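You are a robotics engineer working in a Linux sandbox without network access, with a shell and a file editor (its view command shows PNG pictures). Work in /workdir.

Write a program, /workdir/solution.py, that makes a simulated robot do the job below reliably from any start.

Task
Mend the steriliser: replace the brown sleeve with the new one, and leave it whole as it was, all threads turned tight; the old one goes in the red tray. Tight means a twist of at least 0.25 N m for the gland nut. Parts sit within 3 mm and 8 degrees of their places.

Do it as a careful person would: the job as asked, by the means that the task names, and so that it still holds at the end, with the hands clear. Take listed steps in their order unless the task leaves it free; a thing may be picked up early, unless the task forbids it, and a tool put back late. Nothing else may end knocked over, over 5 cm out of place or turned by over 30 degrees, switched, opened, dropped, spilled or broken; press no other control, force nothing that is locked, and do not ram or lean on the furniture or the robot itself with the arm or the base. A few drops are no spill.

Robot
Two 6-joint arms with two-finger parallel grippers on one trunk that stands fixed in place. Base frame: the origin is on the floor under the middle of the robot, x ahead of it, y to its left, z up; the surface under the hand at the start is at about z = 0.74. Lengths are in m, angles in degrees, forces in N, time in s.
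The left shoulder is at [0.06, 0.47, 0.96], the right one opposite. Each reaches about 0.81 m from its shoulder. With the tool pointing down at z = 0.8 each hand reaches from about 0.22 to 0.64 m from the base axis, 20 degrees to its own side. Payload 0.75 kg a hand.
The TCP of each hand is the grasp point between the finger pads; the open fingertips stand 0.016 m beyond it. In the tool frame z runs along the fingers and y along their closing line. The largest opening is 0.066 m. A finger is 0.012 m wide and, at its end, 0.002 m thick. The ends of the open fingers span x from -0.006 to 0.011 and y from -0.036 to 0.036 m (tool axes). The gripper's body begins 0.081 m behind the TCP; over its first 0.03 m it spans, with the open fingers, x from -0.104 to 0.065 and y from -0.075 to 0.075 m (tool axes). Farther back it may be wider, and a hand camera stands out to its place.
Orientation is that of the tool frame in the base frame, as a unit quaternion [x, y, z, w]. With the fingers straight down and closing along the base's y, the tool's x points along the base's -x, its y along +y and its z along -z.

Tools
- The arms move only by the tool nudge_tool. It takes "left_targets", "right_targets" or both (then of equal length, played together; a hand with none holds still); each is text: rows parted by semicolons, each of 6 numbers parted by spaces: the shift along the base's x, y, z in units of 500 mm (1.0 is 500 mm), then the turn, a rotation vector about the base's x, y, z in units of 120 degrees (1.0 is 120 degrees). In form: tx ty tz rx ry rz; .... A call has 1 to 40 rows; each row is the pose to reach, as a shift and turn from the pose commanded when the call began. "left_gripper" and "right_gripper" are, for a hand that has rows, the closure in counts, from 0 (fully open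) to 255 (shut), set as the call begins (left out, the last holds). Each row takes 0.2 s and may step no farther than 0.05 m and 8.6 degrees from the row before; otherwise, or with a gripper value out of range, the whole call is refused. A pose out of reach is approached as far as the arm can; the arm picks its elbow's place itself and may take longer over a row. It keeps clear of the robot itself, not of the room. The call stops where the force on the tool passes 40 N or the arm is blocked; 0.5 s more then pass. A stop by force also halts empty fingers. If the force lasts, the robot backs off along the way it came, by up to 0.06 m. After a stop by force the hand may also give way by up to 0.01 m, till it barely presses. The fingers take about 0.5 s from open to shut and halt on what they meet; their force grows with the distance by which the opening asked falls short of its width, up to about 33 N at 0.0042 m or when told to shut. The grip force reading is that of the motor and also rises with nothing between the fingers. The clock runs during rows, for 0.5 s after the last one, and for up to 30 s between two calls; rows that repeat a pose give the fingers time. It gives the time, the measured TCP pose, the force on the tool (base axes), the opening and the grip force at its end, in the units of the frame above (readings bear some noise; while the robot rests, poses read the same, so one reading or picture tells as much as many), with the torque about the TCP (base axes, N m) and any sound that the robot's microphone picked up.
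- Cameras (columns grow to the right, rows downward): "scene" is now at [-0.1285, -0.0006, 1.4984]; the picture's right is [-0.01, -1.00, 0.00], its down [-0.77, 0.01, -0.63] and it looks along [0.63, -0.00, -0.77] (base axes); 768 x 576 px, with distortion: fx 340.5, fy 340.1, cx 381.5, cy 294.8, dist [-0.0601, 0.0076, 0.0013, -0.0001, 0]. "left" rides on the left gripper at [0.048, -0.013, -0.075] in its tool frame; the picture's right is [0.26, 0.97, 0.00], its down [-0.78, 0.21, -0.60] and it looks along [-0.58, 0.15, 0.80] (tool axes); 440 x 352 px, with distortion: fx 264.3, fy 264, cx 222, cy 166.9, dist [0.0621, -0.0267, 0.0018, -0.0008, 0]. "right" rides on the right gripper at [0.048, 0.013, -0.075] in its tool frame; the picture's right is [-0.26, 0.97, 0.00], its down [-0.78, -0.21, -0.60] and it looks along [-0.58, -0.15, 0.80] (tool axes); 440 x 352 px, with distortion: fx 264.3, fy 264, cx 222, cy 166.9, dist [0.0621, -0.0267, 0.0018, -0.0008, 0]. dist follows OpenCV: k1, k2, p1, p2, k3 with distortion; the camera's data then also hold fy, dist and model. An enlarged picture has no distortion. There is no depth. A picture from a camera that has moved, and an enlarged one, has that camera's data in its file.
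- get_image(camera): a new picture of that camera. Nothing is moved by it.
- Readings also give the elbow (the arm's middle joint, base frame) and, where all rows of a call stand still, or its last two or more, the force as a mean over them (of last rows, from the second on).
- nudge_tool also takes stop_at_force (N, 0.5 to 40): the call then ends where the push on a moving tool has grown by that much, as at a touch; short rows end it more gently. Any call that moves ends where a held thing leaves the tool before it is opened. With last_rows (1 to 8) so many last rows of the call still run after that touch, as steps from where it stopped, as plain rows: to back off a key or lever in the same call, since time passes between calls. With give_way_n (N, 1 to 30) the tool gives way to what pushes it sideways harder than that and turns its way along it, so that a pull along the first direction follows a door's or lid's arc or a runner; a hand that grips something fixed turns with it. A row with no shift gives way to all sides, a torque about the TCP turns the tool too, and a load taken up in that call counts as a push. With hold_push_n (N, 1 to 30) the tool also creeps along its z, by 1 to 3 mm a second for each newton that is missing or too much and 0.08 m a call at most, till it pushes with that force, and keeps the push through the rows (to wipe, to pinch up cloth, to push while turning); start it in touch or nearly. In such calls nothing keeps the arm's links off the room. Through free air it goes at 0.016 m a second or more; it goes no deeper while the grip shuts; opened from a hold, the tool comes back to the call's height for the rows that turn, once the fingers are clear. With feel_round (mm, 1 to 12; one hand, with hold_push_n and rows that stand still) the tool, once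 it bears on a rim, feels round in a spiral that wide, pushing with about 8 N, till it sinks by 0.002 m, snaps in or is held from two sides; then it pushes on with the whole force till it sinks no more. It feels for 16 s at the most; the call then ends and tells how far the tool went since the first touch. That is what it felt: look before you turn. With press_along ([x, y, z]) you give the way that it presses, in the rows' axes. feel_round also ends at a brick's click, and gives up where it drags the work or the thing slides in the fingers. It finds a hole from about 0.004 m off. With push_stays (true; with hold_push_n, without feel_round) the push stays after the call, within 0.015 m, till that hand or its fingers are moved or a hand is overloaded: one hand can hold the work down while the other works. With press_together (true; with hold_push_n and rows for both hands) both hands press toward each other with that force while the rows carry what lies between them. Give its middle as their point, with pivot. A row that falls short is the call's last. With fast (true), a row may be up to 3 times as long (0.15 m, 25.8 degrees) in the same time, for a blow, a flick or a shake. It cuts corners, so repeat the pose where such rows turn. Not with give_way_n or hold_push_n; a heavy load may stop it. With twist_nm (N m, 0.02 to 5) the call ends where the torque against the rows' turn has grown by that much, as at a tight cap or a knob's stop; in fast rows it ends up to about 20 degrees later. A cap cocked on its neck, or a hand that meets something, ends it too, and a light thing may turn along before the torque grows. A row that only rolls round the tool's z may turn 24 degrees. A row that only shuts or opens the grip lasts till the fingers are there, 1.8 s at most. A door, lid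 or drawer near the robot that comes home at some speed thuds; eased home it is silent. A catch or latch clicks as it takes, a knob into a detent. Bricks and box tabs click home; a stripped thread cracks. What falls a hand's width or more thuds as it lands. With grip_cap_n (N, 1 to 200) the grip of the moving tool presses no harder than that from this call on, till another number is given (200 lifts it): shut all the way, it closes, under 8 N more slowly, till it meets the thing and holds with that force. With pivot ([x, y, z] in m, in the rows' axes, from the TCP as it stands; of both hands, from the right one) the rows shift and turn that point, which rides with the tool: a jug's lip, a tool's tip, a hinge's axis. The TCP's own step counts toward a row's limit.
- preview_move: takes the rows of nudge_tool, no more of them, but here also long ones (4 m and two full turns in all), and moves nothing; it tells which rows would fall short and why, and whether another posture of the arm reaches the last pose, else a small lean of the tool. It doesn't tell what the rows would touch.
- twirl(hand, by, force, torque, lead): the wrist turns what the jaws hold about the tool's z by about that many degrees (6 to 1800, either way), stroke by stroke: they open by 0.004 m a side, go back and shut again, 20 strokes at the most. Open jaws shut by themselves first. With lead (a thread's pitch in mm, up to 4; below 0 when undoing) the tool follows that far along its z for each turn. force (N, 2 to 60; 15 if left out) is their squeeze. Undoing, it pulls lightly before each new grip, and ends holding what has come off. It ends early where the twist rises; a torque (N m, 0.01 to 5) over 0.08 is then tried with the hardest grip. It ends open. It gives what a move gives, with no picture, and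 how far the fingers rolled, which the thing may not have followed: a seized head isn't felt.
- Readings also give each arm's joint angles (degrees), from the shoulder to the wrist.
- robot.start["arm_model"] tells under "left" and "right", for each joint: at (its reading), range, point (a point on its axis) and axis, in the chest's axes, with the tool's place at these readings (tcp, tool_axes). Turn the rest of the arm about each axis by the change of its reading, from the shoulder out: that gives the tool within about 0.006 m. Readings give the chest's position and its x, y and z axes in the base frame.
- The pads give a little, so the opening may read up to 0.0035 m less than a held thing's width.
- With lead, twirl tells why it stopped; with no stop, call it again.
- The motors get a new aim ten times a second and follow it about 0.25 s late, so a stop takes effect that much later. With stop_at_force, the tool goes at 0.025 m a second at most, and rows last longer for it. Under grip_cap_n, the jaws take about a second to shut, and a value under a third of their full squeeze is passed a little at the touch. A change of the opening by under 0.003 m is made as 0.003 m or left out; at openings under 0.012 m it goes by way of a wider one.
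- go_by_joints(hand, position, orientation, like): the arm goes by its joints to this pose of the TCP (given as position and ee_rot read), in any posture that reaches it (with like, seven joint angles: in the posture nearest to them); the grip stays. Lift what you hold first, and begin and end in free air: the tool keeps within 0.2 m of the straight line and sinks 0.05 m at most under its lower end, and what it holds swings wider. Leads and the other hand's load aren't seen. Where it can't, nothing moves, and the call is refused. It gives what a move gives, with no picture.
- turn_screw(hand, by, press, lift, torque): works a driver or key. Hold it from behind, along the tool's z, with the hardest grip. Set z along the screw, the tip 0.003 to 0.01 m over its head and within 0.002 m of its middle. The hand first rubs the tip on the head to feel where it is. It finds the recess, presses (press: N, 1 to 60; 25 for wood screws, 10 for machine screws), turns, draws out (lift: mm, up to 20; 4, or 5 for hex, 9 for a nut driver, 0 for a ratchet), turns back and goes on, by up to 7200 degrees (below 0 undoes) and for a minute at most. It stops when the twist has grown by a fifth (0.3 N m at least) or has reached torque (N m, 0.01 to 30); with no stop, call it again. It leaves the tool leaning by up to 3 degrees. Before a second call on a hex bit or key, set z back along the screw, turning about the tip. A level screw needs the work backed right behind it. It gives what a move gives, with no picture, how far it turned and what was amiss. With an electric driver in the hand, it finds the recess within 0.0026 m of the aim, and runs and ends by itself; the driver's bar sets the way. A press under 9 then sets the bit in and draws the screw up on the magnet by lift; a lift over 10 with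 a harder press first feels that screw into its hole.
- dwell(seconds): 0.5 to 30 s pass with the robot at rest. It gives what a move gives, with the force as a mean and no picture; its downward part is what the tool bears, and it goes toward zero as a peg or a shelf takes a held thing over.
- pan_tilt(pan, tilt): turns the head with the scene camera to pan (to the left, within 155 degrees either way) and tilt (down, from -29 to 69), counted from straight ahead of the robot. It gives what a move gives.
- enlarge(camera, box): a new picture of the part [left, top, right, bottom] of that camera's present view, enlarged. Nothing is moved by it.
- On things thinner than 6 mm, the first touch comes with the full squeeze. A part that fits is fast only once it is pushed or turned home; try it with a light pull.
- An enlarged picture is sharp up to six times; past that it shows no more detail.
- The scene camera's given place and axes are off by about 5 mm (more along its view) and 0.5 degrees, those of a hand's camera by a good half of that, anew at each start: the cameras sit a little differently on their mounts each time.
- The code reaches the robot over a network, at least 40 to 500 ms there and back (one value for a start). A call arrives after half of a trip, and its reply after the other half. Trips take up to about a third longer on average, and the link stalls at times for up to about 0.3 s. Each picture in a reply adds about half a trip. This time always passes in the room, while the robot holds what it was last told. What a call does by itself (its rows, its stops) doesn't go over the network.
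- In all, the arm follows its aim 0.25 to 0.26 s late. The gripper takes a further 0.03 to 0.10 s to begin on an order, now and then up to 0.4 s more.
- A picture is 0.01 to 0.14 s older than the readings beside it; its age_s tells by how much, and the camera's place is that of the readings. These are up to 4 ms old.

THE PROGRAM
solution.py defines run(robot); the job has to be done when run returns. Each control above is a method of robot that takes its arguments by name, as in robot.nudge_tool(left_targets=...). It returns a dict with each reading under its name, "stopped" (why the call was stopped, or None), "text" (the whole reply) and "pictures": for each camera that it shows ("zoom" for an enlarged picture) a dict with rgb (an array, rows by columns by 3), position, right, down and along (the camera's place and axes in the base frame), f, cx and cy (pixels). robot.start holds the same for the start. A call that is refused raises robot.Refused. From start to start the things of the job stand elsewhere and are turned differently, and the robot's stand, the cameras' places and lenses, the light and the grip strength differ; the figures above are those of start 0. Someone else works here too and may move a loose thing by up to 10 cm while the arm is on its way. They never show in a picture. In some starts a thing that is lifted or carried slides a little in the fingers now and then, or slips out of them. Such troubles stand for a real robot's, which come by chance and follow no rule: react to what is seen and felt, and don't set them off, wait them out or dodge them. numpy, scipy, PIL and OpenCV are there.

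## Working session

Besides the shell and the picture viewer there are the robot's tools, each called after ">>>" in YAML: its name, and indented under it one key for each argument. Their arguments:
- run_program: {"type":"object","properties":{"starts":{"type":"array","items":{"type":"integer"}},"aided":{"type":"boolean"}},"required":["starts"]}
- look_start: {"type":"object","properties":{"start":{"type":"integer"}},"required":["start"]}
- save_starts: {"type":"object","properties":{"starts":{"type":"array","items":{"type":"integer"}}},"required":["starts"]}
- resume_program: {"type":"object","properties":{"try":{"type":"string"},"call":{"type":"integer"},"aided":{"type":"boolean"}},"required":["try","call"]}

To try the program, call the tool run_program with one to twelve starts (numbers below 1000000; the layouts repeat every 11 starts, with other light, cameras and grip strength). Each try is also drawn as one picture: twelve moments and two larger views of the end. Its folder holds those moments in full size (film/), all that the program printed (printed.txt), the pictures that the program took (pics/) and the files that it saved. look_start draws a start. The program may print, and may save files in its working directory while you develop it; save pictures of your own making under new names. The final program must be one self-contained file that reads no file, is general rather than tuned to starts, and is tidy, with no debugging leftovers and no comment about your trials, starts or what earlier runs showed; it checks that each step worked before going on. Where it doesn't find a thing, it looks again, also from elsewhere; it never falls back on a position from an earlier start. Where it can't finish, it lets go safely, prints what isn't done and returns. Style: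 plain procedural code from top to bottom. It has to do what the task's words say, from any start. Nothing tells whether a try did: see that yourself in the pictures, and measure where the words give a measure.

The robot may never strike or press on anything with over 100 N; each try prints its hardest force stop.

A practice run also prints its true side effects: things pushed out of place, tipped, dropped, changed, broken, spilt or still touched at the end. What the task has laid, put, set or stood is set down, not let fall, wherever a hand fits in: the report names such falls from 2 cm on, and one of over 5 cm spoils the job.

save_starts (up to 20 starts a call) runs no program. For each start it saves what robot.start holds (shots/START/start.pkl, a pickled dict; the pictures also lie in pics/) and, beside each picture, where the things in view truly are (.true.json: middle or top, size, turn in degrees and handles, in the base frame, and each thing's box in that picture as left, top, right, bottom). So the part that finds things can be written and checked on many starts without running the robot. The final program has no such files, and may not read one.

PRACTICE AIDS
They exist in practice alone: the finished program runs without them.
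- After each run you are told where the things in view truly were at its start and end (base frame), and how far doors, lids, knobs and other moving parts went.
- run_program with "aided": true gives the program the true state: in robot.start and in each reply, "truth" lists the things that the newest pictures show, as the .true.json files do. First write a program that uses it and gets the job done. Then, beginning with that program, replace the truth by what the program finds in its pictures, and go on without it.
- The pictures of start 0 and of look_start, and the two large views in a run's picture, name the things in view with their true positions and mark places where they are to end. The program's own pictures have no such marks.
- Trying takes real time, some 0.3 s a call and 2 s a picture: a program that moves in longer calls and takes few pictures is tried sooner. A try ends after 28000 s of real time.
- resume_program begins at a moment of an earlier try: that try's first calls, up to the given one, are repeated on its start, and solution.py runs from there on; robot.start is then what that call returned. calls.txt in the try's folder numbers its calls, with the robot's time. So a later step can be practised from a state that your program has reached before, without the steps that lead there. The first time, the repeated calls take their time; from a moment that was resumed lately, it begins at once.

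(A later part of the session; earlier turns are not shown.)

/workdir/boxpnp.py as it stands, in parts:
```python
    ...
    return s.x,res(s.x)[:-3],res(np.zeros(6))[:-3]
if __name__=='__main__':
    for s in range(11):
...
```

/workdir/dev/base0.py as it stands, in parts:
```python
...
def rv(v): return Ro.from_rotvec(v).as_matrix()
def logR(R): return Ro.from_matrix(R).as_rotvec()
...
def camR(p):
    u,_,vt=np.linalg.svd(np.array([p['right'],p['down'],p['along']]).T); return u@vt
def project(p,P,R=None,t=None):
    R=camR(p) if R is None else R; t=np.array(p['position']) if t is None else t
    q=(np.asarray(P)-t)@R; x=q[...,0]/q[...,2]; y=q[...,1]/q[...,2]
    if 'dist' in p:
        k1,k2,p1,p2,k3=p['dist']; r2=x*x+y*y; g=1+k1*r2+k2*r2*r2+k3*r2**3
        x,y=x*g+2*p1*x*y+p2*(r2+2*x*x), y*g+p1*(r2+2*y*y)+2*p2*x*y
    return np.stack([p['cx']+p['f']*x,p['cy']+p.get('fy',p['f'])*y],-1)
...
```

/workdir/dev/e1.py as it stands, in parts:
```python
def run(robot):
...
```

>>> run_program:
  starts: [1,0]
  aided: true

```text
start 1: the program ran to its end; ended at 131 s after 100 calls; force stops 0; side effects: none; picture: runs/005_start1/film.png
truly, at the start (base frame, m): new sleeve middle [0.548, 0.157, 0.794], turned 67.0 degrees; gland nut middle [0.386, 0.11, 0.9], turned -90.0 degrees; lamp cover middle [0.386, 0.11, 0.921], turned -90.0 degrees; scrap top [0.356, -0.085, 0.754], turned -90.0 degrees; red tray middle [0.356, -0.085, 0.765], turned -90.0 degrees; lamp chamber middle [0.386, 0.11, 0.822], turned -90.0 degrees; beige work board middle [0.341, 0.11, 0.775], turned -90.0 degrees; blue water sample middle [0.347, -0.245, 0.754], turned -178.0 degrees; brown sample box left front ear middle [0.259, -0.332, 0.741], turned to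 -0.0 degrees (shut 90.0, open 0.0); brown sample box left side middle [0.349, -0.332, 0.741], turned to 0.0 degrees (shut 90.0, open 0.0)
truly, at the end (base frame, m): new sleeve middle [0.548, 0.157, 0.794], turned 67.0 degrees; gland nut middle [0.386, 0.11, 0.9], turned -90.0 degrees; lamp cover middle [0.386, 0.11, 0.921], turned -90.0 degrees; scrap top [0.356, -0.085, 0.754], turned -90.0 degrees; brown sample box front wall middle [0.261, -0.435, 0.741], turned to -0.0 degrees (shut 90.0, open 0.0); brown sample box wall top middle [0.236, -0.435, 0.741], turned to -0.0 degrees (shut 90.0, open 0.0); brown sample box inner wall middle [0.212, -0.435, 0.741], turned to 0.0 degrees (shut 90.0, open 0.0); brown sample box middle [0.349, -0.435, 0.741], turned -90.0 degrees; brown sample box left front ear middle [0.259, -0.332, 0.741], turned to -0.0 degrees (shut 90.0, open 0.0); brown sample box left side middle [0.349, -0.332, 0.741], turned to 0.0 degrees (shut 90.0, open 0.0); brown sample box right front ear middle [0.259, -0.538, 0.741], turned to -0.0 degrees (shut 90.0, open 0.0); brown sample box right side middle [0.35, -0.538, 0.741], turned to 0.0 degrees (shut 90.0, open 0.0); brown sample box back wall middle [0.438, -0.435, 0.741], turned to -0.0 degrees (shut 90.0, open 0.0); blue water sample middle [0.347, -0.245, 0.754], turned -178.0 degrees; brown sample box left back ear middle [0.437, -0.332, 0.741], turned to 0.0 degrees (shut 90.0, open 0.0); brown sample box right back ear middle [0.437, -0.538, 0.741], turned to 0.0 degrees (shut 90.0, open 0.0)
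truly, parts that move: brown sample box left front ear turns from 90 (shut) to 0 (open) degrees: -0 at the start, -0 to -0 on the way, -0 at the end; brown sample box left side turns from 90 (shut) to 0 (open) degrees: 0 at the start, 0 to 0 on the way, 0 at the end; brown sample box front wall turns from 90 (shut) to 0 (open) degrees: -0 at the start, -0 to -0 on the way, -0 at the end; brown sample box wall top turns from 90 (shut) to 0 (open) degrees: -0 at the start, -0 to -0 on the way, -0 at the end; brown sample box inner wall turns from 90 (shut) to 0 (open) degrees: 0 at the start, 0 to 0 on the way, 0 at the end; brown sample box right front ear turns from 90 (shut) to 0 (open) degrees: -0 at the start, -0 to -0 on the way, -0 at the end; brown sample box right side turns from 90 (shut) to 0 (open) degrees: 0 at the start, 0 to 0 on the way, 0 at the end; brown sample box back wall turns from 90 (shut) to 0 (open) degrees: -0 at the start, -0 to -0 on the way, -0 at the end
301, 0.9987] F [2.9, 0.4, 1.3] T [0.02, -0.04, -0.04] open 0.0659 0.0 q [12.4, -2.7, 0.0, 107.3, 20.3, 72.1, -83.3] stop None
6 left t 53.2 p [0.3849, 0.3104, 0.9582] F [-4.8, -1.1, -1.1] T [0.02, -0.08, 0.11] open 0.0659 0.1 q [3.2, 2.3, 0.0, 119.5, 50.4, 66.3, -111.6] stop None
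7 left t 59.8 p [0.3873, 0.3293, 1.0024] F [4.5, 0.0, -0.3] T [0.09, 0.07, -0.04] open 0.0659 0.1 q [12.5, -3.2, 0.0, 107.2, 20.5, 72.2, -83.6] stop None
8 left t 66.6 p [0.2516, 0.2583, 1.0488] F [0.4, -0.6, 1.8] T [-0.01, 0.0, 0.03] open 0.0659 0.1 q [47.8, -13.9, 0.0, 107.2, 0.1, 86.6, -0.1] stop None
   err [  9. 357. -34.] [-0.73 -0.42 60.89]
   err [-1.8  0.4  1.4] [-0.28 -0.43  0.15]
   err [ 0.4 -0.4  0.4] [ 0.06 -0.1  -0.36]
   err [ 0.6 -0.3 -0.1] [ 0.12 -0.2  -0.36]
0 right t 77.1 p [0.2889, -0.0648, 1.0502] F [-0.2, -0.3, -0.3] T [-0.05, 0.1, 0.01] open 0.0659 0.1 q [60.7, 22.1, 0.0, 61.3, -0.4, 96.8, 0.1] stop None
   err [ 33.4  61.5 -50.2] [0.4  0.23 0.15]
   err [1.  0.7 2. ] [-0.27  0.24  0.15]
   err [ 1.  -0.5  0.1] [ 0.06 -0.1   0.15]
   err [ 0.  -1.  -0.4] [ 0.06 -0.1   0.25]
1 right t 83.2 p [0.3228, -0.0031, 0.9984] F [-0.4, 1.3, 1.6] T [-0.09, 0.06, -0.02] open 0.0659 0.0 q [60.6, 40.8, 0.0, 39.7, 0.1, 99.8, -0.3] stop None
   err [14.2 25.9  1.6] [ 0.31 -0.18 59.74]
   err [ 5.1  7.6 -5.2] [-0.95 -0.51 16.53]
   err [5.  7.8 0.9] [-0.2  -0.81 11.38]
   err [3.9 7.5 5.8] [ 0.27 -0.68  8.49]
2 right t 89.1 p [0.3333, 0.0154, 1.0008] F [-1.1, -2.7, 0.3] T [0.07, -0.11, -0.03] open 0.0659 0.1 q [60.4, 53.8, 0.0, 14.5, 0.5, 111.4, -53.7] stop None
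3 right t 96.4 p [0.3365, 0.0218, 0.9993] F [-0.1, -0.6, -2.8] T [0.09, -0.09, 0.0] open 0.0659 0.0 q [60.7, 25.2, 0.0, 69.6, 0.0, 60.4, -0.3] stop None
4 right t 102.5 p [0.3057, -0.0295, 0.9838] F [-2.2, -1.9, 0.2] T [0.09, -0.07, 0.0] open 0.0659 0.0 q [60.7, 6.0, 0.0, 109.2, 0.9, 19.4, -1.2] stop None
5 right t 107.9 p [0.3863, -0.1105, 1.0] F [-1.4, -1.2, 0.6] T [-0.02, 0.12, 0.02] open 0.0659 0.1 q [41.8, 16.3, 0.0, 82.0, 15.7, 69.0, -52.4] stop None
6 right t 114.1 p [0.3845, -0.0913, 0.9276] F [-3.7, -1.9, 0.4] T [-0.01, -0.07, -0.14] open 0.0659 0.0 q [36.1, 17.9, 0.0, 103.9, 55.7, 43.9, -90.8] stop None
7 right t 120.6 p [0.3857, -0.1093, 1.0001] F [3.7, 2.9, 0.6] T [-0.05, -0.01, 0.0] open 0.0659 0.1 q [42.0, 16.0, 0.0, 82.4, 15.7, 68.4, -52.0] stop None
8 right t 127.2 p [0.2882, -0.064, 1.0443] F [-1.3, -0.7, 0.2] T [0.12, -0.03, -0.02] open 0.0659 0.0 q [60.6, 22.3, 0.0, 62.1, 0.1, 96.1, 0.0] stop None

start 0: the program ran to its end; ended at 125 s after 100 calls; force stops 0; side effects: none; picture: runs/005_start0/film.png
truly, at the start (base frame, m): new sleeve middle [0.421, 0.11, 0.823], turned -56.0 degrees; gland nut middle [0.436, -0.04, 0.9], turned -90.0 degrees; lamp cover middle [0.436, -0.04, 0.921], turned -90.0 degrees; scrap top [0.406, -0.235, 0.754], turned -90.0 degrees; lamp chamber middle [0.436, -0.04, 0.822], turned -90.0 degrees; red tray middle [0.406, -0.235, 0.765], turned -90.0 degrees; beige work board middle [0.391, -0.04, 0.775], turned -90.0 degrees; blue water sample middle [0.396, -0.395, 0.754], turned -178.0 degrees; steriliser leaflet middle [0.696, -0.099, 0.873], turned -86.0 degrees
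truly, at the end (base frame, m): new sleeve middle [0.421, 0.11, 0.823], turned -56.0 degrees; gland nut middle [0.436, -0.04, 0.9], turned -90.0 degrees; lamp cover middle [0.436, -0.04, 0.921], turned -90.0 degrees; scrap top [0.406, -0.235, 0.754], turned -90.0 degrees; brown sample box left front ear middle [0.309, -0.482, 0.741], turned to -0.0 degrees (shut 90.0, open 0.0); blue water sample middle [0.396, -0.395, 0.754], turned -178.0 degrees; brown sample box left side middle [0.399, -0.482, 0.741], turned to 0.0 degrees (shut 90.0, open 0.0); brown sample box wall top middle [0.286, -0.585, 0.741], turned to -0.0 degrees (shut 90.0, open 0.0); brown sample box inner wall middle [0.262, -0.585, 0.741], turned to 0.0 degrees (shut 90.0, open 0.0); brown sample box front wall middle [0.311, -0.585, 0.741], turned to -0.0 degrees (shut 90.0, open 0.0); red tray middle [0.406, -0.235, 0.765], turned -90.0 degrees; brown sample box middle [0.399, -0.585, 0.741], turned -90.0 degrees; brown sample box left back ear middle [0.487, -0.482, 0.741], turned to 0.0 degrees (shut 90.0, open 0.0); brown sample box back wall middle [0.488, -0.585, 0.741], turned to -0.0 degrees (shut 90.0, open 0.0); brown sample box right front ear middle [0.309, -0.688, 0.741], turned to -0.0 degrees (shut 90.0, open 0.0); brown sample box right side middle [0.399, -0.688, 0.741], turned to 0.0 degrees (shut 90.0, open 0.0)
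truly, parts that move: brown sample box left front ear turns from 90 (shut) to 0 (open) degrees: -0 at the start, -0 to -0 on the way, -0 at the end; brown sample box left side turns from 90 (shut) to 0 (open) degrees: 0 at the start, 0 to 0 on the way, 0 at the end; brown sample box wall top turns from 90 (shut) to 0 (open) degrees: -0 at the start, -0 to -0 on the way, -0 at the end; brown sample box inner wall turns from 90 (shut) to 0 (open) degrees: 0 at the start, 0 to 0 on the way, 0 at the end; brown sample box front wall turns from 90 (shut) to 0 (open) degrees: -0 at the start, -0 to -0 on the way, -0 at the end; brown sample box left back ear turns from 90 (shut) to 0 (open) degrees: 0 at the start, 0 to 0 on the way, 0 at the end; brown sample box back wall turns from 90 (shut) to 0 (open) degrees: -0 at the start, -0 to -0 on the way, -0 at the end; brown sample box right front ear turns from 90 (shut) to 0 (open) degrees: -0 at the start, -0 to -0 on the way, -0 at the end
.1793, 0.9959] F [4.8, -1.5, 1.2] T [0.06, -0.02, -0.02] open 0.066 0.0 q [30.5, 16.5, 0.0, 82.5, 18.2, 71.9, -63.8] stop None
6 left t 52.0 p [0.4374, 0.1598, 0.9599] F [-1.4, 0.8, -0.6] T [-0.04, -0.07, 0.09] open 0.066 0.1 q [24.1, 16.5, 0.0, 99.2, 51.8, 55.4, -93.3] stop None
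7 left t 58.1 p [0.4362, 0.1807, 0.9996] F [5.1, -3.2, -0.5] T [0.06, 0.04, -0.01] open 0.066 0.1 q [30.5, 16.0, 0.0, 82.6, 17.9, 71.9, -63.6] stop None
8 left t 64.3 p [0.3173, 0.1211, 1.0482] F [-1.7, 3.4, -1.1] T [-0.02, -0.07, 0.03] open 0.066 0.1 q [53.6, 14.9, 0.0, 72.5, -0.1, 92.9, 0.1] stop None
   err [ 24.2 229.9 -35.9] [-0.44 -0.46 48.95]
   err [3.1 3.5 2. ] [-0.07 -0.41  0.16]
   err [-0.2 -1.  -0.2] [-0.15  0.06 -0.09]
   err [-0.4 -1.2 -0.4] [-0.26  0.01 -0.2 ]
0 right t 74.1 p [0.305, -0.1899, 1.0507] F [-0.1, -0.9, 0.3] T [0.07, 0.0, -0.01] open 0.066 0.0 q [48.9, 2.3, 0.0, 89.0, -0.1, 88.5, 0.0] stop None
   err [ 45.4  52.  -50.7] [-0.09  0.21  0.06]
   err [1.7 1.8 3.1] [ 0.55 -0.38  0.16]
   err [-1.2 -0.7  0.7] [-0.09  0.21 -0.2 ]
   err [-0.7 -0.2  0.7] [0.1  0.05 0.06]
1 right t 79.7 p [0.3503, -0.1372, 0.9997] F [-1.4, 0.0, 0.0] T [-0.06, 0.01, 0.0] open 0.066 0.0 q [48.8, 16.8, 0.0, 79.1, 0.2, 84.1, -0.1] stop None
   err [19.9 21.9  0.3] [-4.000e-02 -2.600e-01  6.006e+01]
   err [ 1.1 -0.4 -1.7] [-0.44 -0.81  0.03]
   err [-1.7  1.  -1.6] [0.   0.   0.03]
   err [-1.4 -0.8 -1.2] [-0.21  0.29  0.03]
2 right t 87.0 p [0.3699, -0.1155, 0.9987] F [-0.8, -2.4, 0.2] T [0.08, -0.09, 0.0] open 0.066 0.1 q [48.9, 23.0, 0.0, 69.8, -0.1, 87.4, -60.0] stop None
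3 right t 94.0 p [0.3695, -0.117, 0.999] F [-0.5, 0.1, -2.8] T [0.1, -0.05, 0.01] open 0.066 0.0 q [48.8, 6.9, 0.0, 96.6, -0.1, 52.1, 0.0] stop None
4 right t 99.7 p [0.3287, -0.1623, 0.9795] F [-1.6, 0.5, -3.1] T [0.07, -0.07, -0.03] open 0.066 0.0 q [48.7, -10.3, 0.0, 129.1, 1.5, 16.4, -1.7] stop None
5 right t 106.0 p [0.4348, -0.2597, 0.9941] F [4.7, 1.1, 1.0] T [-0.04, 0.07, 0.05] open 0.066 0.0 q [20.7, 9.8, 0.0, 92.5, 19.8, 72.0, -74.4] stop None
6 right t 111.9 p [0.4363, -0.2398, 0.9299] F [-3.4, -1.1, 0.4] T [0.01, 0.07, 0.1] open 0.066 0.0 q [13.3, 15.1, 0.0, 107.9, 53.6, 58.8, -106.9] stop None
7 right t 115.4 p [0.4364, -0.2598, 0.9999] F [-1.1, 0.7, -3.3] T [0.07, -0.07, -0.02] open 0.066 0.0 q [20.7, 9.5, 0.0, 91.7, 19.5, 72.5, -74.3] stop None
8 right t 121.9 p [0.3054, -0.1909, 1.0491] F [1.4, 1.4, 2.1] T [-0.01, -0.02, 0.01] open 0.066 0.1 q [48.7, 2.4, 0.0, 89.3, 0.0, 88.5, -0.2] stop None
```

```bash
cd /workdir; cat > mont.py <<'EOF'
import sys,cv2,numpy as np
def mont(files,cols,w,out='/workdir/pics/m.png'):
    ims=[]
    for f in files:
        im=cv2.imread(f) if isinstance(f,str) else f
        h=int(w*0.78); s=min(w/im.shape[1],h/im.shape[0]); im=cv2.resize(im,None,fx=s,fy=s,interpolation=cv2.INTER_AREA if s<1 else cv2.INTER_CUBIC)
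        c=np.zeros((h,w,3),np.uint8); c[:min(h,im.shape[0]),:min(w,im.shape[1])]=im[:h,:w]
        if isinstance(f,str): cv2.putText(c,f.split('/')[-1][:-4],(3,14),0,0.5,(0,255,255),1)
        ims.append(c)
    while len(ims)%cols: ims.append(ims[0]*0)
    cv2.imwrite(out,np.vstack([np.hstack(ims[i:i+cols]) for i in range(0,len(ims),cols)]))
if __name__=='__main__': mont(sys.argv[3:],int(sys.argv[1]),int(sys.argv[2]))
EOF
cd runs/005_start1; python3 ../../mont.py 4 380 p_s_sleeve.png p_s_board.png p_left{0,1,2,3,4,5,6,6z}.png p_right{1,1z,3,5,6,6z}.png
```

```text
(no output)
```

View /workdir/pics/m.png

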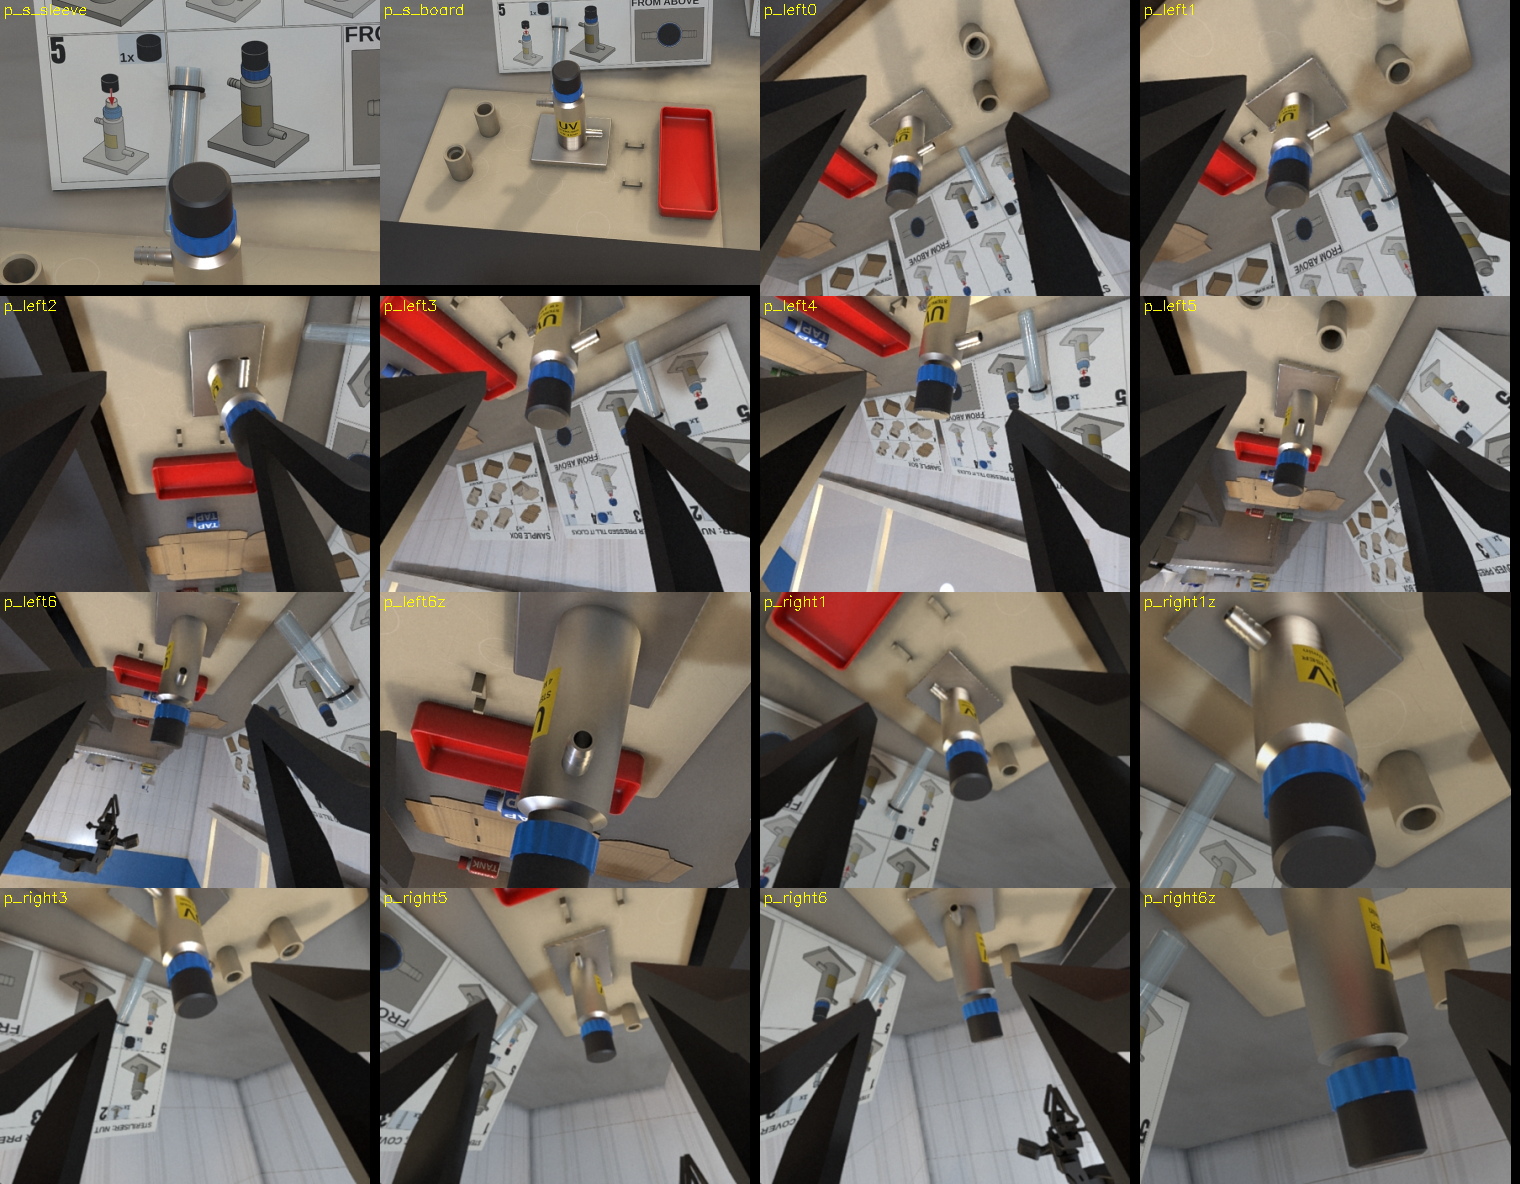

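```bash
cd /workdir; cat > dev/vis0.py <<'EOF'
import numpy as np, cv2, pickle
from scipy.spatial.transform import Rotation as Ro
from scipy.optimize import least_squares
from scipy.ndimage import map_coordinates
import sys; sys.path.insert(0,'/workdir/dev')
from base0 import camR,project,rv,logR
UP=np.array([0,0,1.])
def unit(v): return v/np.linalg.norm(v,axis=-1,keepdims=True)
def ray(p,uv,R=None):
    R=camR(p) if R is None else R
    uv=np.asarray(uv,float).reshape(-1,2)
    K=np.array([[p['f'],0,p['cx']],[0,p.get('fy',p['f']),p['cy']],[0,0,1]])
    xy=cv2.undistortPoints(uv[:,None],K,np.array(p.get('dist',np.zeros(5)),float))[:,0]
    return np.c_[xy,np.ones(len(xy))]@R.T
def onz(p,uv,z,R=None,t=None):
    t=np.array(p['position']) if t is None else t
    d=ray(p,uv,R); return t+d*((z-t[2])/d[:,2:])
def load(run): return {e['tag']:e for e in pickle.load(open(f'/workdir/runs/{run}/log.pkl','rb'))}
EOF
cd runs/005_start0; python3 -c "
import cv2,numpy as np
a=cv2.imread('p_s_board.png'); a=cv2.resize(a[100:500,:],None,fx=2,fy=2,interpolation=cv2.INTER_CUBIC); cv2.imwrite('/workdir/pics/a.png',a)"
```

```text
(no output)
```

View /workdir/pics/a.png

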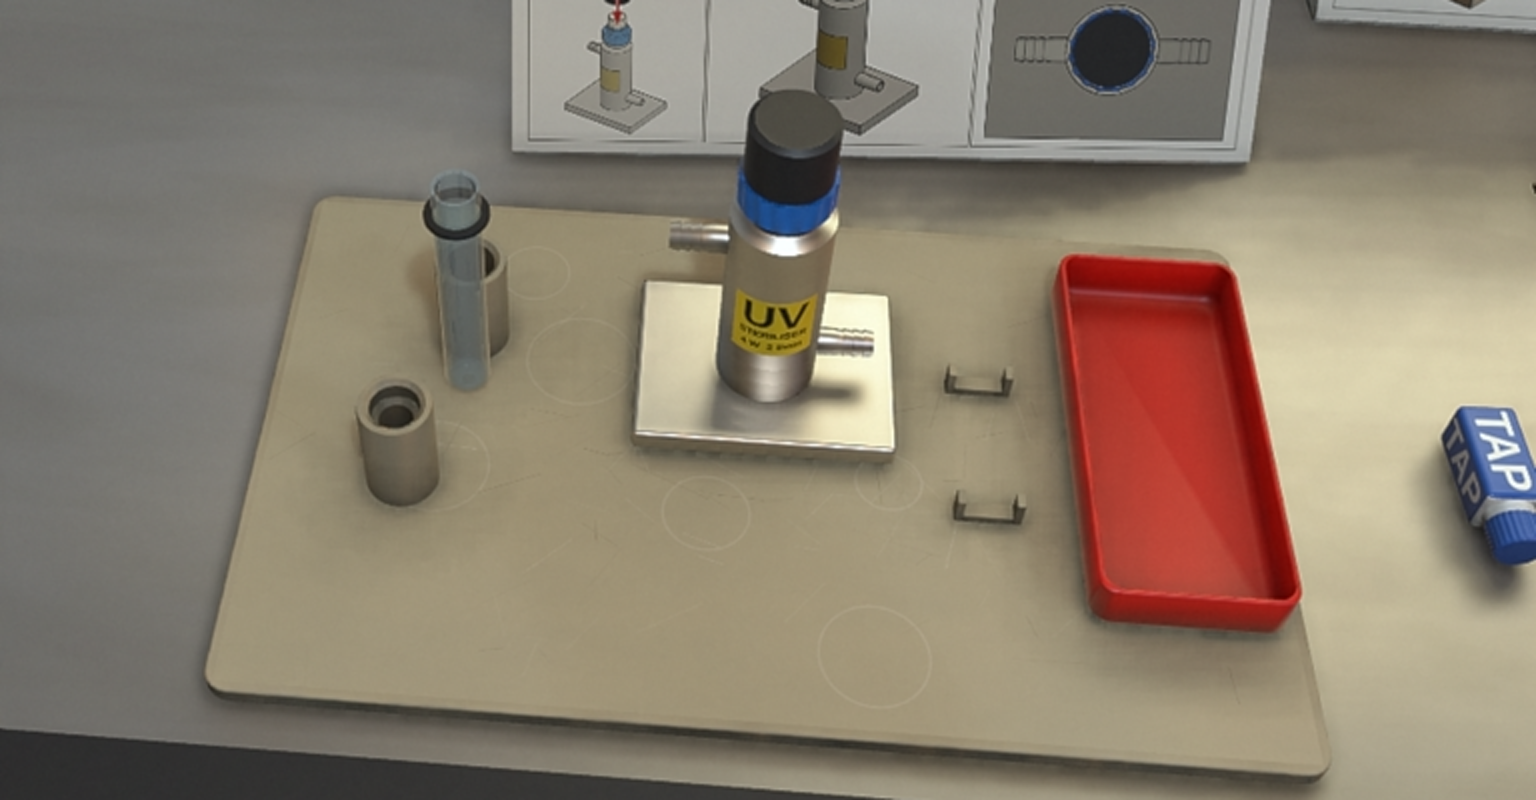

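```bash
cd /workdir; cat > dev/edge.py <<'EOF'
from vis0 import *
def frame(a):
    a=unit(np.asarray(a,float)); u=unit(np.cross(a,[0.3,0.8,0.52])); return np.array([u,np.cross(a,u),a]).T
# shapes are (points, tangents) ; solids hide what lies behind them
def seg(a,b,n):
    a=np.array(a,float); b=np.array(b,float); s=(np.arange(n)[:,None]+.5)/n
    return a+(b-a)*s,np.tile(unit(b-a),(n,1))
def circ(c,F,r,n):
    t=np.arange(n)[:,None]*2*np.pi/n
    return c+r*(np.cos(t)*F[:,0]+np.sin(t)*F[:,1]),-np.sin(t)*F[:,0]+np.cos(t)*F[:,1]
def sides(o,a,r,z0,z1,eye,n):
    e=eye-o; e=e-(e@a)*a; d=np.linalg.norm(e); e=e/d; k=min(r/d,0.99); w=np.cross(a,e)*np.sqrt(1-k*k)
    return [seg(o+r*(k*e+s*w)+z0*a,o+r*(k*e+s*w)+z1*a,n) for s in(1,-1)]
def rect(c,hx,hy,m,step):
    c=np.array(c,float); out=[]
    for s in(1,-1):
        out.append(seg(c+[s*hx,-hy+m,0],c+[s*hx,hy-m,0],int(2*round(hy,2)/step)))
        out.append(seg(c+[-hx+m,s*hy,0],c+[hx-m,s*hy,0],int(2*round(hx,2)/step)))
    return out
def hidden(P,eye,cyls,boxes):
    D=eye-P; hid=np.zeros(len(P),bool); e=0.0003
    for o,a,r,z0,z1 in cyls:
        pz=(P-o)@a; dz=D@a+1e-12; p=P-o-pz[:,None]*a; d=D-dz[:,None]*a
        A=(d*d).sum(1)+1e-15; B=(p*d).sum(1); q=B*B-A*((p*p).sum(1)-(r-e)**2); s=np.sqrt(np.maximum(q,0))
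        ta,tb=(z0+e-pz)/dz,(z1-e-pz)/dz
        hid|=(q>0)&(np.maximum(np.maximum((-B-s)/A,np.minimum(ta,tb)),0)<np.minimum(np.minimum((-B+s)/A,np.maximum(ta,tb)),1))
    for lo,hi in boxes:
        ta,tb=(np.array(lo)+e-P)/(D+1e-12),(np.array(hi)-e-P)/(D+1e-12)
        hid|=np.maximum(np.minimum(ta,tb).max(1),0)<np.minimum(np.maximum(ta,tb).min(1),1)
    return hid
DIM=dict(bx=-0.045,by=0,bhx=0.15,bhy=0.25,phx=0.05,phy=0.065,pz=0.012,tx=-0.03,ty=-0.195,thx=0.1,thy=0.045,tz=0.03,c1x=-0.06,c1y=0.19,c2x=0.03,c2y=0.165,cr=0.018,cz=0.06,c1r=0.012,c2r=0.0125,
 rb=0.025,zb=0.122,rn=0.0227,zn0=0.137,zn1=0.154,rc=0.021,zc=0.185,zc1=0.187,rc1=0.018)
def model(m,eye):
    S={}; O=np.zeros(3); F=frame(UP)
    S['board']=rect([m['bx'],m['by'],0],m['bhx'],m['bhy'],0.015,0.012)
    S['plate']=rect([0,0,m['pz']],m['phx'],m['phy'],0.004,0.006)
    S['tray']=rect([m['tx'],m['ty'],m['tz']],m['thx'],m['thy'],0.01,0.008)
    cy=[];
    for k in '12':
        c=np.array([m[f'c{k}x'],m[f'c{k}y'],0]); S['cup'+k]=[circ(c+UP*m['cz'],F,m[f'c{k}r'],20),circ(c,F,m['cr'],24)]+sides(c,UP,m['cr'],0.003,m['cz']-0.003,eye,8)
        cy.append((c,UP,m['cr'],0,m['cz']))
    S['body']=sides(O,UP,m['rb'],m['pz']+0.005,m['zb']-0.003,eye,16)+[circ(UP*m['pz'],F,m['rb'],30)]
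    S['nut']=[circ(UP*m['zn0'],F,m['rn'],36)]+sides(O,UP,m['rn'],m['zn0']+.002,m['zn1']-.002,eye,4)
    S['cover']=[circ(UP*m['zn1'],F,m['rc'],36),circ(UP*m['zc1'],F,m['rc1'],36)]+sides(O,UP,m['rc'],m['zn1']+.004,m['zc']-.002,eye,8)
    cy+=[(O,UP,m['rb'],m['pz'],m['zb']),(O,UP,m['rn'],m['zn0'],m['zn1']),(O,UP,m['rc'],m['zn1'],m['zc']),(O,UP,0.017,0.1,0.15)]
    bx=[([m['tx']-m['thx'],m['ty']-m['thy'],0],[m['tx']+m['thx'],m['ty']+m['thy'],m['tz']]),([-m['phx'],-m['phy'],0],[m['phx'],m['phy'],m['pz']])]
    P=np.vstack([p for v in S.values() for p,t in v]); T=np.vstack([t for v in S.values() for p,t in v]); L=np.array([f'{k}{i}' for k,v in S.items() for i,(p,t) in enumerate(v) for _ in p])
    return P,T,L,cy,bx
def prep(p,sig):
    return cv2.GaussianBlur(np.sqrt(p['rgb'].astype(np.float32)+4)*16,(0,0),sig)
def profile(im,uv,n,rng,step=0.5,wid=2):
    s=np.arange(-rng-step,rng+step*1.5,step); t=np.c_[-n[:,1],n[:,0]]; acc=0
    for o in(-wid,0,wid):
        q=(uv+o*t)[:,None]+s[None,:,None]*n[:,None]
        acc=acc+cv2.remap(im,q[...,0].astype(np.float32),q[...,1].astype(np.float32),cv2.INTER_LINEAR,borderMode=cv2.BORDER_REPLICATE)
    g=(acc[:,2:]-acc[:,:-2])/(6*step)
    return s[1:-1],np.sqrt((g*g).mean(2))
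def match(im,uv,n,rng):
    s,g=profile(im,uv,n,rng); pk=np.zeros_like(g); pk[:,1:-1]=np.where((g[:,1:-1]>=g[:,:-2])&(g[:,1:-1]>=g[:,2:]),g[:,1:-1],0)
    i=np.clip(np.argmax(np.sqrt(pk)*np.exp(-.5*(s/(rng*.7))**2),1),1,len(s)-2); k=np.arange(len(i))
    a,b,c=g[k,i-1],g[k,i],g[k,i+1]; off=np.clip(.5*(a-c)/np.minimum(a-2*b+c,-1e-6),-1,1)
    return s[i]+off*(s[1]-s[0]),np.clip((pk[k,i]-1)/4,0,1)
def normals(p,P,T,R,t):
    uv=project(p,P,R,t); d=unit(project(p,P+T*2e-4,R,t)-uv); return uv,np.c_[d[:,1],-d[:,0]]
def usable(p,P,uv,R,t):
    H,W=p['rgb'].shape[:2]; q=(P-t)@R
    return (q[:,2]>0.03)&(np.abs(q[:,:2]).max(1)<1.3*q[:,2])&(uv>3).all(1)&(uv<[W-4,H-4]).all(1)
def fingermask(p):
    dark=(cv2.GaussianBlur(p['rgb'],(0,0),1.5).max(2)<55).astype(np.uint8)
    return cv2.dilate(cv2.morphologyEx(dark,cv2.MORPH_OPEN,np.ones((9,9))),np.ones((1,1)))>0
def coarse(p,R,t,m,span=8):
    P,T,L,cy,bx=model(m,t); uv,n=normals(p,P,T,R,t); ok=usable(p,P,uv,R,t)&~hidden(P,t,cy,bx); uv,n=uv[ok],n[ok]
    im=prep(p,1.2*p['f']/264 if p['f']<700 else 3); gx=cv2.Sobel(im,-1,1,0)/8; gy=cv2.Sobel(im,-1,0,1)/8
    maps=[cv2.GaussianBlur(np.minimum(np.sqrt(((gx*np.cos(a)+gy*np.sin(a))**2).mean(2)),6),(0,0),1.5) for a in np.arange(8)*np.pi/8]
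    maps=np.array(maps); maps-=np.array([cv2.GaussianBlur(a,(0,0),8) for a in maps]); b=np.round(np.arctan2(n[:,1],n[:,0])/(np.pi/8)).astype(int)%8
    g=np.radians(np.arange(-span,span+.1,0.6)); W=np.array(np.meshgrid(g,g,np.radians(np.arange(-span,span+.1,1.6)))).reshape(3,-1).T
    Q=(P[ok]-t)@R; q=np.einsum('pi,kij->kpj',Q,rv(W)); u=np.round(project(p,q,np.eye(3),np.zeros(3))).astype(int)
    H,Wd=im.shape[:2]; ins=(u>=0).all(2)&(u<[Wd,H]).all(2)
    sc=(maps[b[None],np.clip(u[...,1],0,H-1),np.clip(u[...,0],0,Wd-1)]*ins).sum(1)
    return R@rv(W[sc.argmax()])
def collect(p,R,t,m,rng,im):
    P,T,L,cy,bx=model(m,t); uv,n=normals(p,P,T,R,t); ok=usable(p,P,uv,R,t)&~hidden(P,t,cy,bx)
    d,w=match(im,uv[ok],n[ok],rng); return ok,uv[ok]+d[:,None]*n[ok],n[ok],w
def fitcam(p,R,t,m,rngs=(10,7,5,3,3),tprior=0.01):
    im=prep(p,0.8); t0=t.copy()
    for rng in rngs:
        ok,q,n,w=collect(p,R,t,m,rng,im); P=model(m,t)[0][ok]
        f=lambda x:np.r_[w*((project(p,P,R@rv(x[:3]),t+x[3:])-q)*n).sum(1),(t+x[3:]-t0)/tprior*.5]
        s=least_squares(f,np.zeros(6),loss='cauchy',f_scale=rng/6,x_scale=[1,1,1,.3,.3,.3]); R=R@rv(s.x[:3]); t=t+s.x[3:]
    r=s.fun[:-3]; return R,t,((np.abs(r)<1)&(w>.3)).mean()
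def draw(p,R,t,m,k=2):
    P,T,L,cy,bx=model(m,t); uv,n=normals(p,P,T,R,t); ok=usable(p,P,uv,R,t)&~hidden(P,t,cy,bx)
    im=cv2.resize(p['rgb'][...,::-1],None,fx=k,fy=k,interpolation=cv2.INTER_CUBIC)
    for u in uv[ok]: cv2.circle(im,tuple(np.round((u*k+(k-1)/2)*8).astype(int)),10,(0,255,0),-1,cv2.LINE_AA,3)
    return im
EOF
cat > dev/t1.py <<'EOF'
from edge import *
E=load('005_start0'); p=E['s_board']['pic']; C=np.array([0.436,-0.04,0.75])
R=camR(p); t=p['position']-C
pix=lambda x,y:[x/2-.25,y/2+100-.25]
P=np.array([[.05,.065,.012],[.05,-.065,.012],[-.05,-.065,.012],[-.05,.065,.012],[0,0,.187]]); uv=np.array([pix(645,281),pix(889,296),pix(896,450),pix(634,434),pix(795,120)])
s=least_squares(lambda x:np.r_[(project(p,P,R@rv(x[:3]),t+x[3:])-uv).ravel(),x[3:]/.005,x[:3]/.01],np.zeros(6)); print(s.x,s.fun.round(1))
R=R@rv(s.x[:3]); t=t+s.x[3:]
print(onz(p,[pix(395,404),pix(476,262),pix(358,410),pix(433,410)],.06,R,t)); print(onz(p,[pix(978,394),pix(988,522),pix(946,392),pix(1012,396)],0,R,t))
EOF
cd dev; python3 t1.py
```

```text
[ 0.00677929 -0.00296387  0.0068466  -0.00661984  0.00148202  0.00490725] [-0.7 -1.   0.8 -0.9  0.8  1.2 -1.   0.3  0.1  0.3 -1.3  0.3  1.   0.7
 -0.3  0.7]
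[[-0.07511943  0.17570691  0.06      ]
 [ 0.01444133  0.14815212  0.06      ]
 [-0.07991967  0.19245037  0.06      ]
 [-0.0770891   0.15748583  0.06      ]]
[[-0.00244043 -0.10898018  0.        ]
 [-0.07858023 -0.10873947  0.        ]
 [-0.002488   -0.09281261  0.        ]
 [-0.00231101 -0.12612712  0.        ]]
```

```bash
cd /workdir/dev; sed -i "s/c1x=-0.06,c1y=0.19,c2x=0.03,c2y=0.165/c1x=-0.075,c1y=0.175,c2x=0.015,c2y=0.15/" edge.py; cat > t2.py <<'EOF'
from edge import *
sys.path.insert(0,'/workdir'); from mont import mont
V=[];ims=[]
for run,C in(('005_start0',[0.436,-0.04,0.75]),('005_start1',[0.386,0.11,0.75])):
    E=load(run); C=np.array(C); prev=None
    for tag,e in E.items():
        p=e['pic']; R0=camR(p); t0=p['position']-C
        if 'dist' in p: R=coarse(p,R0,t0,DIM,2 if e['cam']=='scene' else 8); t=t0
        else: R,t=prev
        R,t,q=fitcam(p,R,t,DIM); 
        if 'dist' in p: prev=R,t
        V.append([run,tag,p,R,t,q,e,C])
        print(run[-1],tag,'q %.2f'%q,'rot',np.degrees(logR(R@R0.T)).round(1),'pos',((t-t0)*1000).round(1))
        if run[-1]=='0' and tag in('s_board','s_ch','left1','left5','right1','right6z'): ims.append(draw(p,R,t,DIM))
pickle.dump(V,open('V.pkl','wb')); mont(ims,3,510)
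EOF
python3 t2.py
```

```text
0 s0 q 0.85 rot [-0.1 -0.3 -0.2] pos [-6.6  6.4  4.4]
0 s_sleeve q 0.63 rot [ 0.2 -0.3 -0.3] pos [-4.2  4.8  3.1]
0 s_ch q 0.67 rot [ 0.2 -0.3 -0.2] pos [-4.6  4.6  3. ]
0 s_board q 0.79 rot [ 0.1 -0.2 -0.3] pos [-2.6  6.9  2.5]
0 left0 q 0.77 rot [-4.1  5.3  1.8] pos [-2.3 12.9  5.3]
0 left1 q 0.72 rot [-4.   5.5  1.8] pos [ 0.8 12.8  7. ]
0 left1z q 0.67 rot [-3.7  5.9  2.3] pos [ 0.6 11.   8.7]
0 left2 q 0.55 rot [-2.9  5.8  1. ] pos [3.8 4.2 5.2]
0 left3 q 0.81 rot [-4.1  5.3  3.3] pos [-1.6 11.9  8.1]
0 left4 q 0.89 rot [-4.   4.9  4.9] pos [ 1.9 10.9  2.9]
0 left5 q 0.77 rot [-6.3  4.1  2.6] pos [ 1.1 12.2  1.9]
0 left6 q 0.72 rot [-6.8  3.1  3.6] pos [ 7.4 11.7  7. ]
0 left6z q 0.78 rot [-6.5  3.   3.6] pos [6.9 8.9 7.3]
0 left7 q 0.81 rot [-6.3  4.2  2.6] pos [ 0.9 11.9  1.7]
0 left8 q 0.75 rot [-4.2  5.3  1.9] pos [-2.4 13.1  5.3]
0 right0 q 0.69 rot [-2.  -4.2  1.5] pos [-5.1  2.3 -1.6]
0 right1 q 0.72 rot [-2.  -4.2  1.9] pos [-5.8  2.2 -1. ]
0 right1z q 0.71 rot [-2.1 -4.   1.7] pos [-5.2  3.2 -1.2]
0 right2 q 0.76 rot [-2.  -4.   1.4] pos [-3.3  3.2  3.6]
0 right3 q 0.76 rot [-1.9 -4.1  2.3] pos [-5.5  2.6 -1.9]
0 right4 q 0.85 rot [-1.5 -3.8  3.2] pos [-6.8  2.8 -2.4]
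0 right5 q 0.74 rot [-3.6 -2.5  1.8] pos [-1.2  2.   1.1]
0 right6 q 0.80 rot [-3.5 -1.7  2.8] pos [-4.7 -1.1 -4.6]
0 right6z q 0.80 rot [-3.6 -1.9  2.9] pos [-3.9  0.  -5. ]
0 right7 q 0.73 rot [-3.6 -2.5  1.8] pos [-1.3  1.5  1.4]
0 right8 q 0.69 rot [-2.  -4.1  1.5] pos [-4.8  2.1 -1.2]
1 s0 q 0.76 rot [-0.1 -0.8 -0.2] pos [-9.5 -5.1  0.9]
1 s_sleeve q 0.67 rot [ 0.1 -0.9 -0.6] pos [-9.2 -3.5 -0.1]
1 s_ch q 0.72 rot [-0.1 -0.7 -0.3] pos [-8.2 -3.3  2.7]
1 s_board q 0.72 rot [ 0.1 -0.8 -0.2] pos [-6.6 -6.7 -0.4]
1 left0 q 0.81 rot [ 1.3 -2.8 -0.1] pos [-0.   1.6 -1.8]
1 left1 q 0.79 rot [ 1.3 -2.7 -0.5] pos [-0.2  0.8 -1.7]
1 left1z q 0.76 rot [ 1.6 -2.5 -0.3] pos [-0.1 -1.1 -2. ]
1 left2 q 0.73 rot [ 1.2 -2.7 -0.3] pos [ 1.3 -2.6  0.8]
1 left3 q 0.83 rot [ 1.  -2.6 -0.6] pos [-0.7 -0.2 -2.4]
1 left4 q 0.91 rot [ 0.7 -2.2 -1. ] pos [-1.5 -1.5 -2.8]
1 left5 q 0.79 rot [ 2.1 -0.9 -0.5] pos [ 2.5  1.1 -1.9]
1 left6 q 0.82 rot [ 2.  -0.2 -1.5] pos [ 0.8  0.5 -5.7]
1 left6z q 0.80 rot [ 2.3 -0.1 -1.3] pos [-0.3 -0.5 -4.7]
1 left7 q 0.78 rot [ 2.2 -1.  -0.5] pos [ 2.6  1.8 -1.6]
1 left8 q 0.80 rot [ 1.3 -2.8 -0.1] pos [-0.   1.6 -1.6]
1 right0 q 0.73 rot [ 3.   1.4 -1. ] pos [-7.7  0.7  2.6]
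1 right1 q 0.72 rot [ 3.   1.4 -0.9] pos [-6.1  0.2  2.3]
1 right1z q 0.62 rot [ 2.9  1.5 -1. ] pos [-6.   0.4  2.7]
1 right2 q 0.72 rot [ 2.6  1.3 -0.4] pos [-4.8 -1.5  1.2]
1 right3 q 0.83 rot [ 3.1  1.4 -1.6] pos [-7.9 -0.5  4.5]
1 right4 q 0.82 rot [ 3.1  1.5 -2.7] pos [-8.5 -2.5  4.6]
1 right5 q 0.78 rot [ 3.4  0.6 -2.1] pos [-6.5 -3.3  2.7]
1 right6 q 0.82 rot [ 2.1  0.4 -3.9] pos [-2.8 -7.7  3.7]
1 right6z q 0.80 rot [ 2.   0.4 -3.9] pos [-2.5 -6.2  3.4]
1 right7 q 0.79 rot [ 3.4  0.6 -2.2] pos [-6.6 -3.8  3.2]
1 right8 q 0.71 rot [ 3.   1.4 -1. ] pos [-7.6  0.5  2.3]
```

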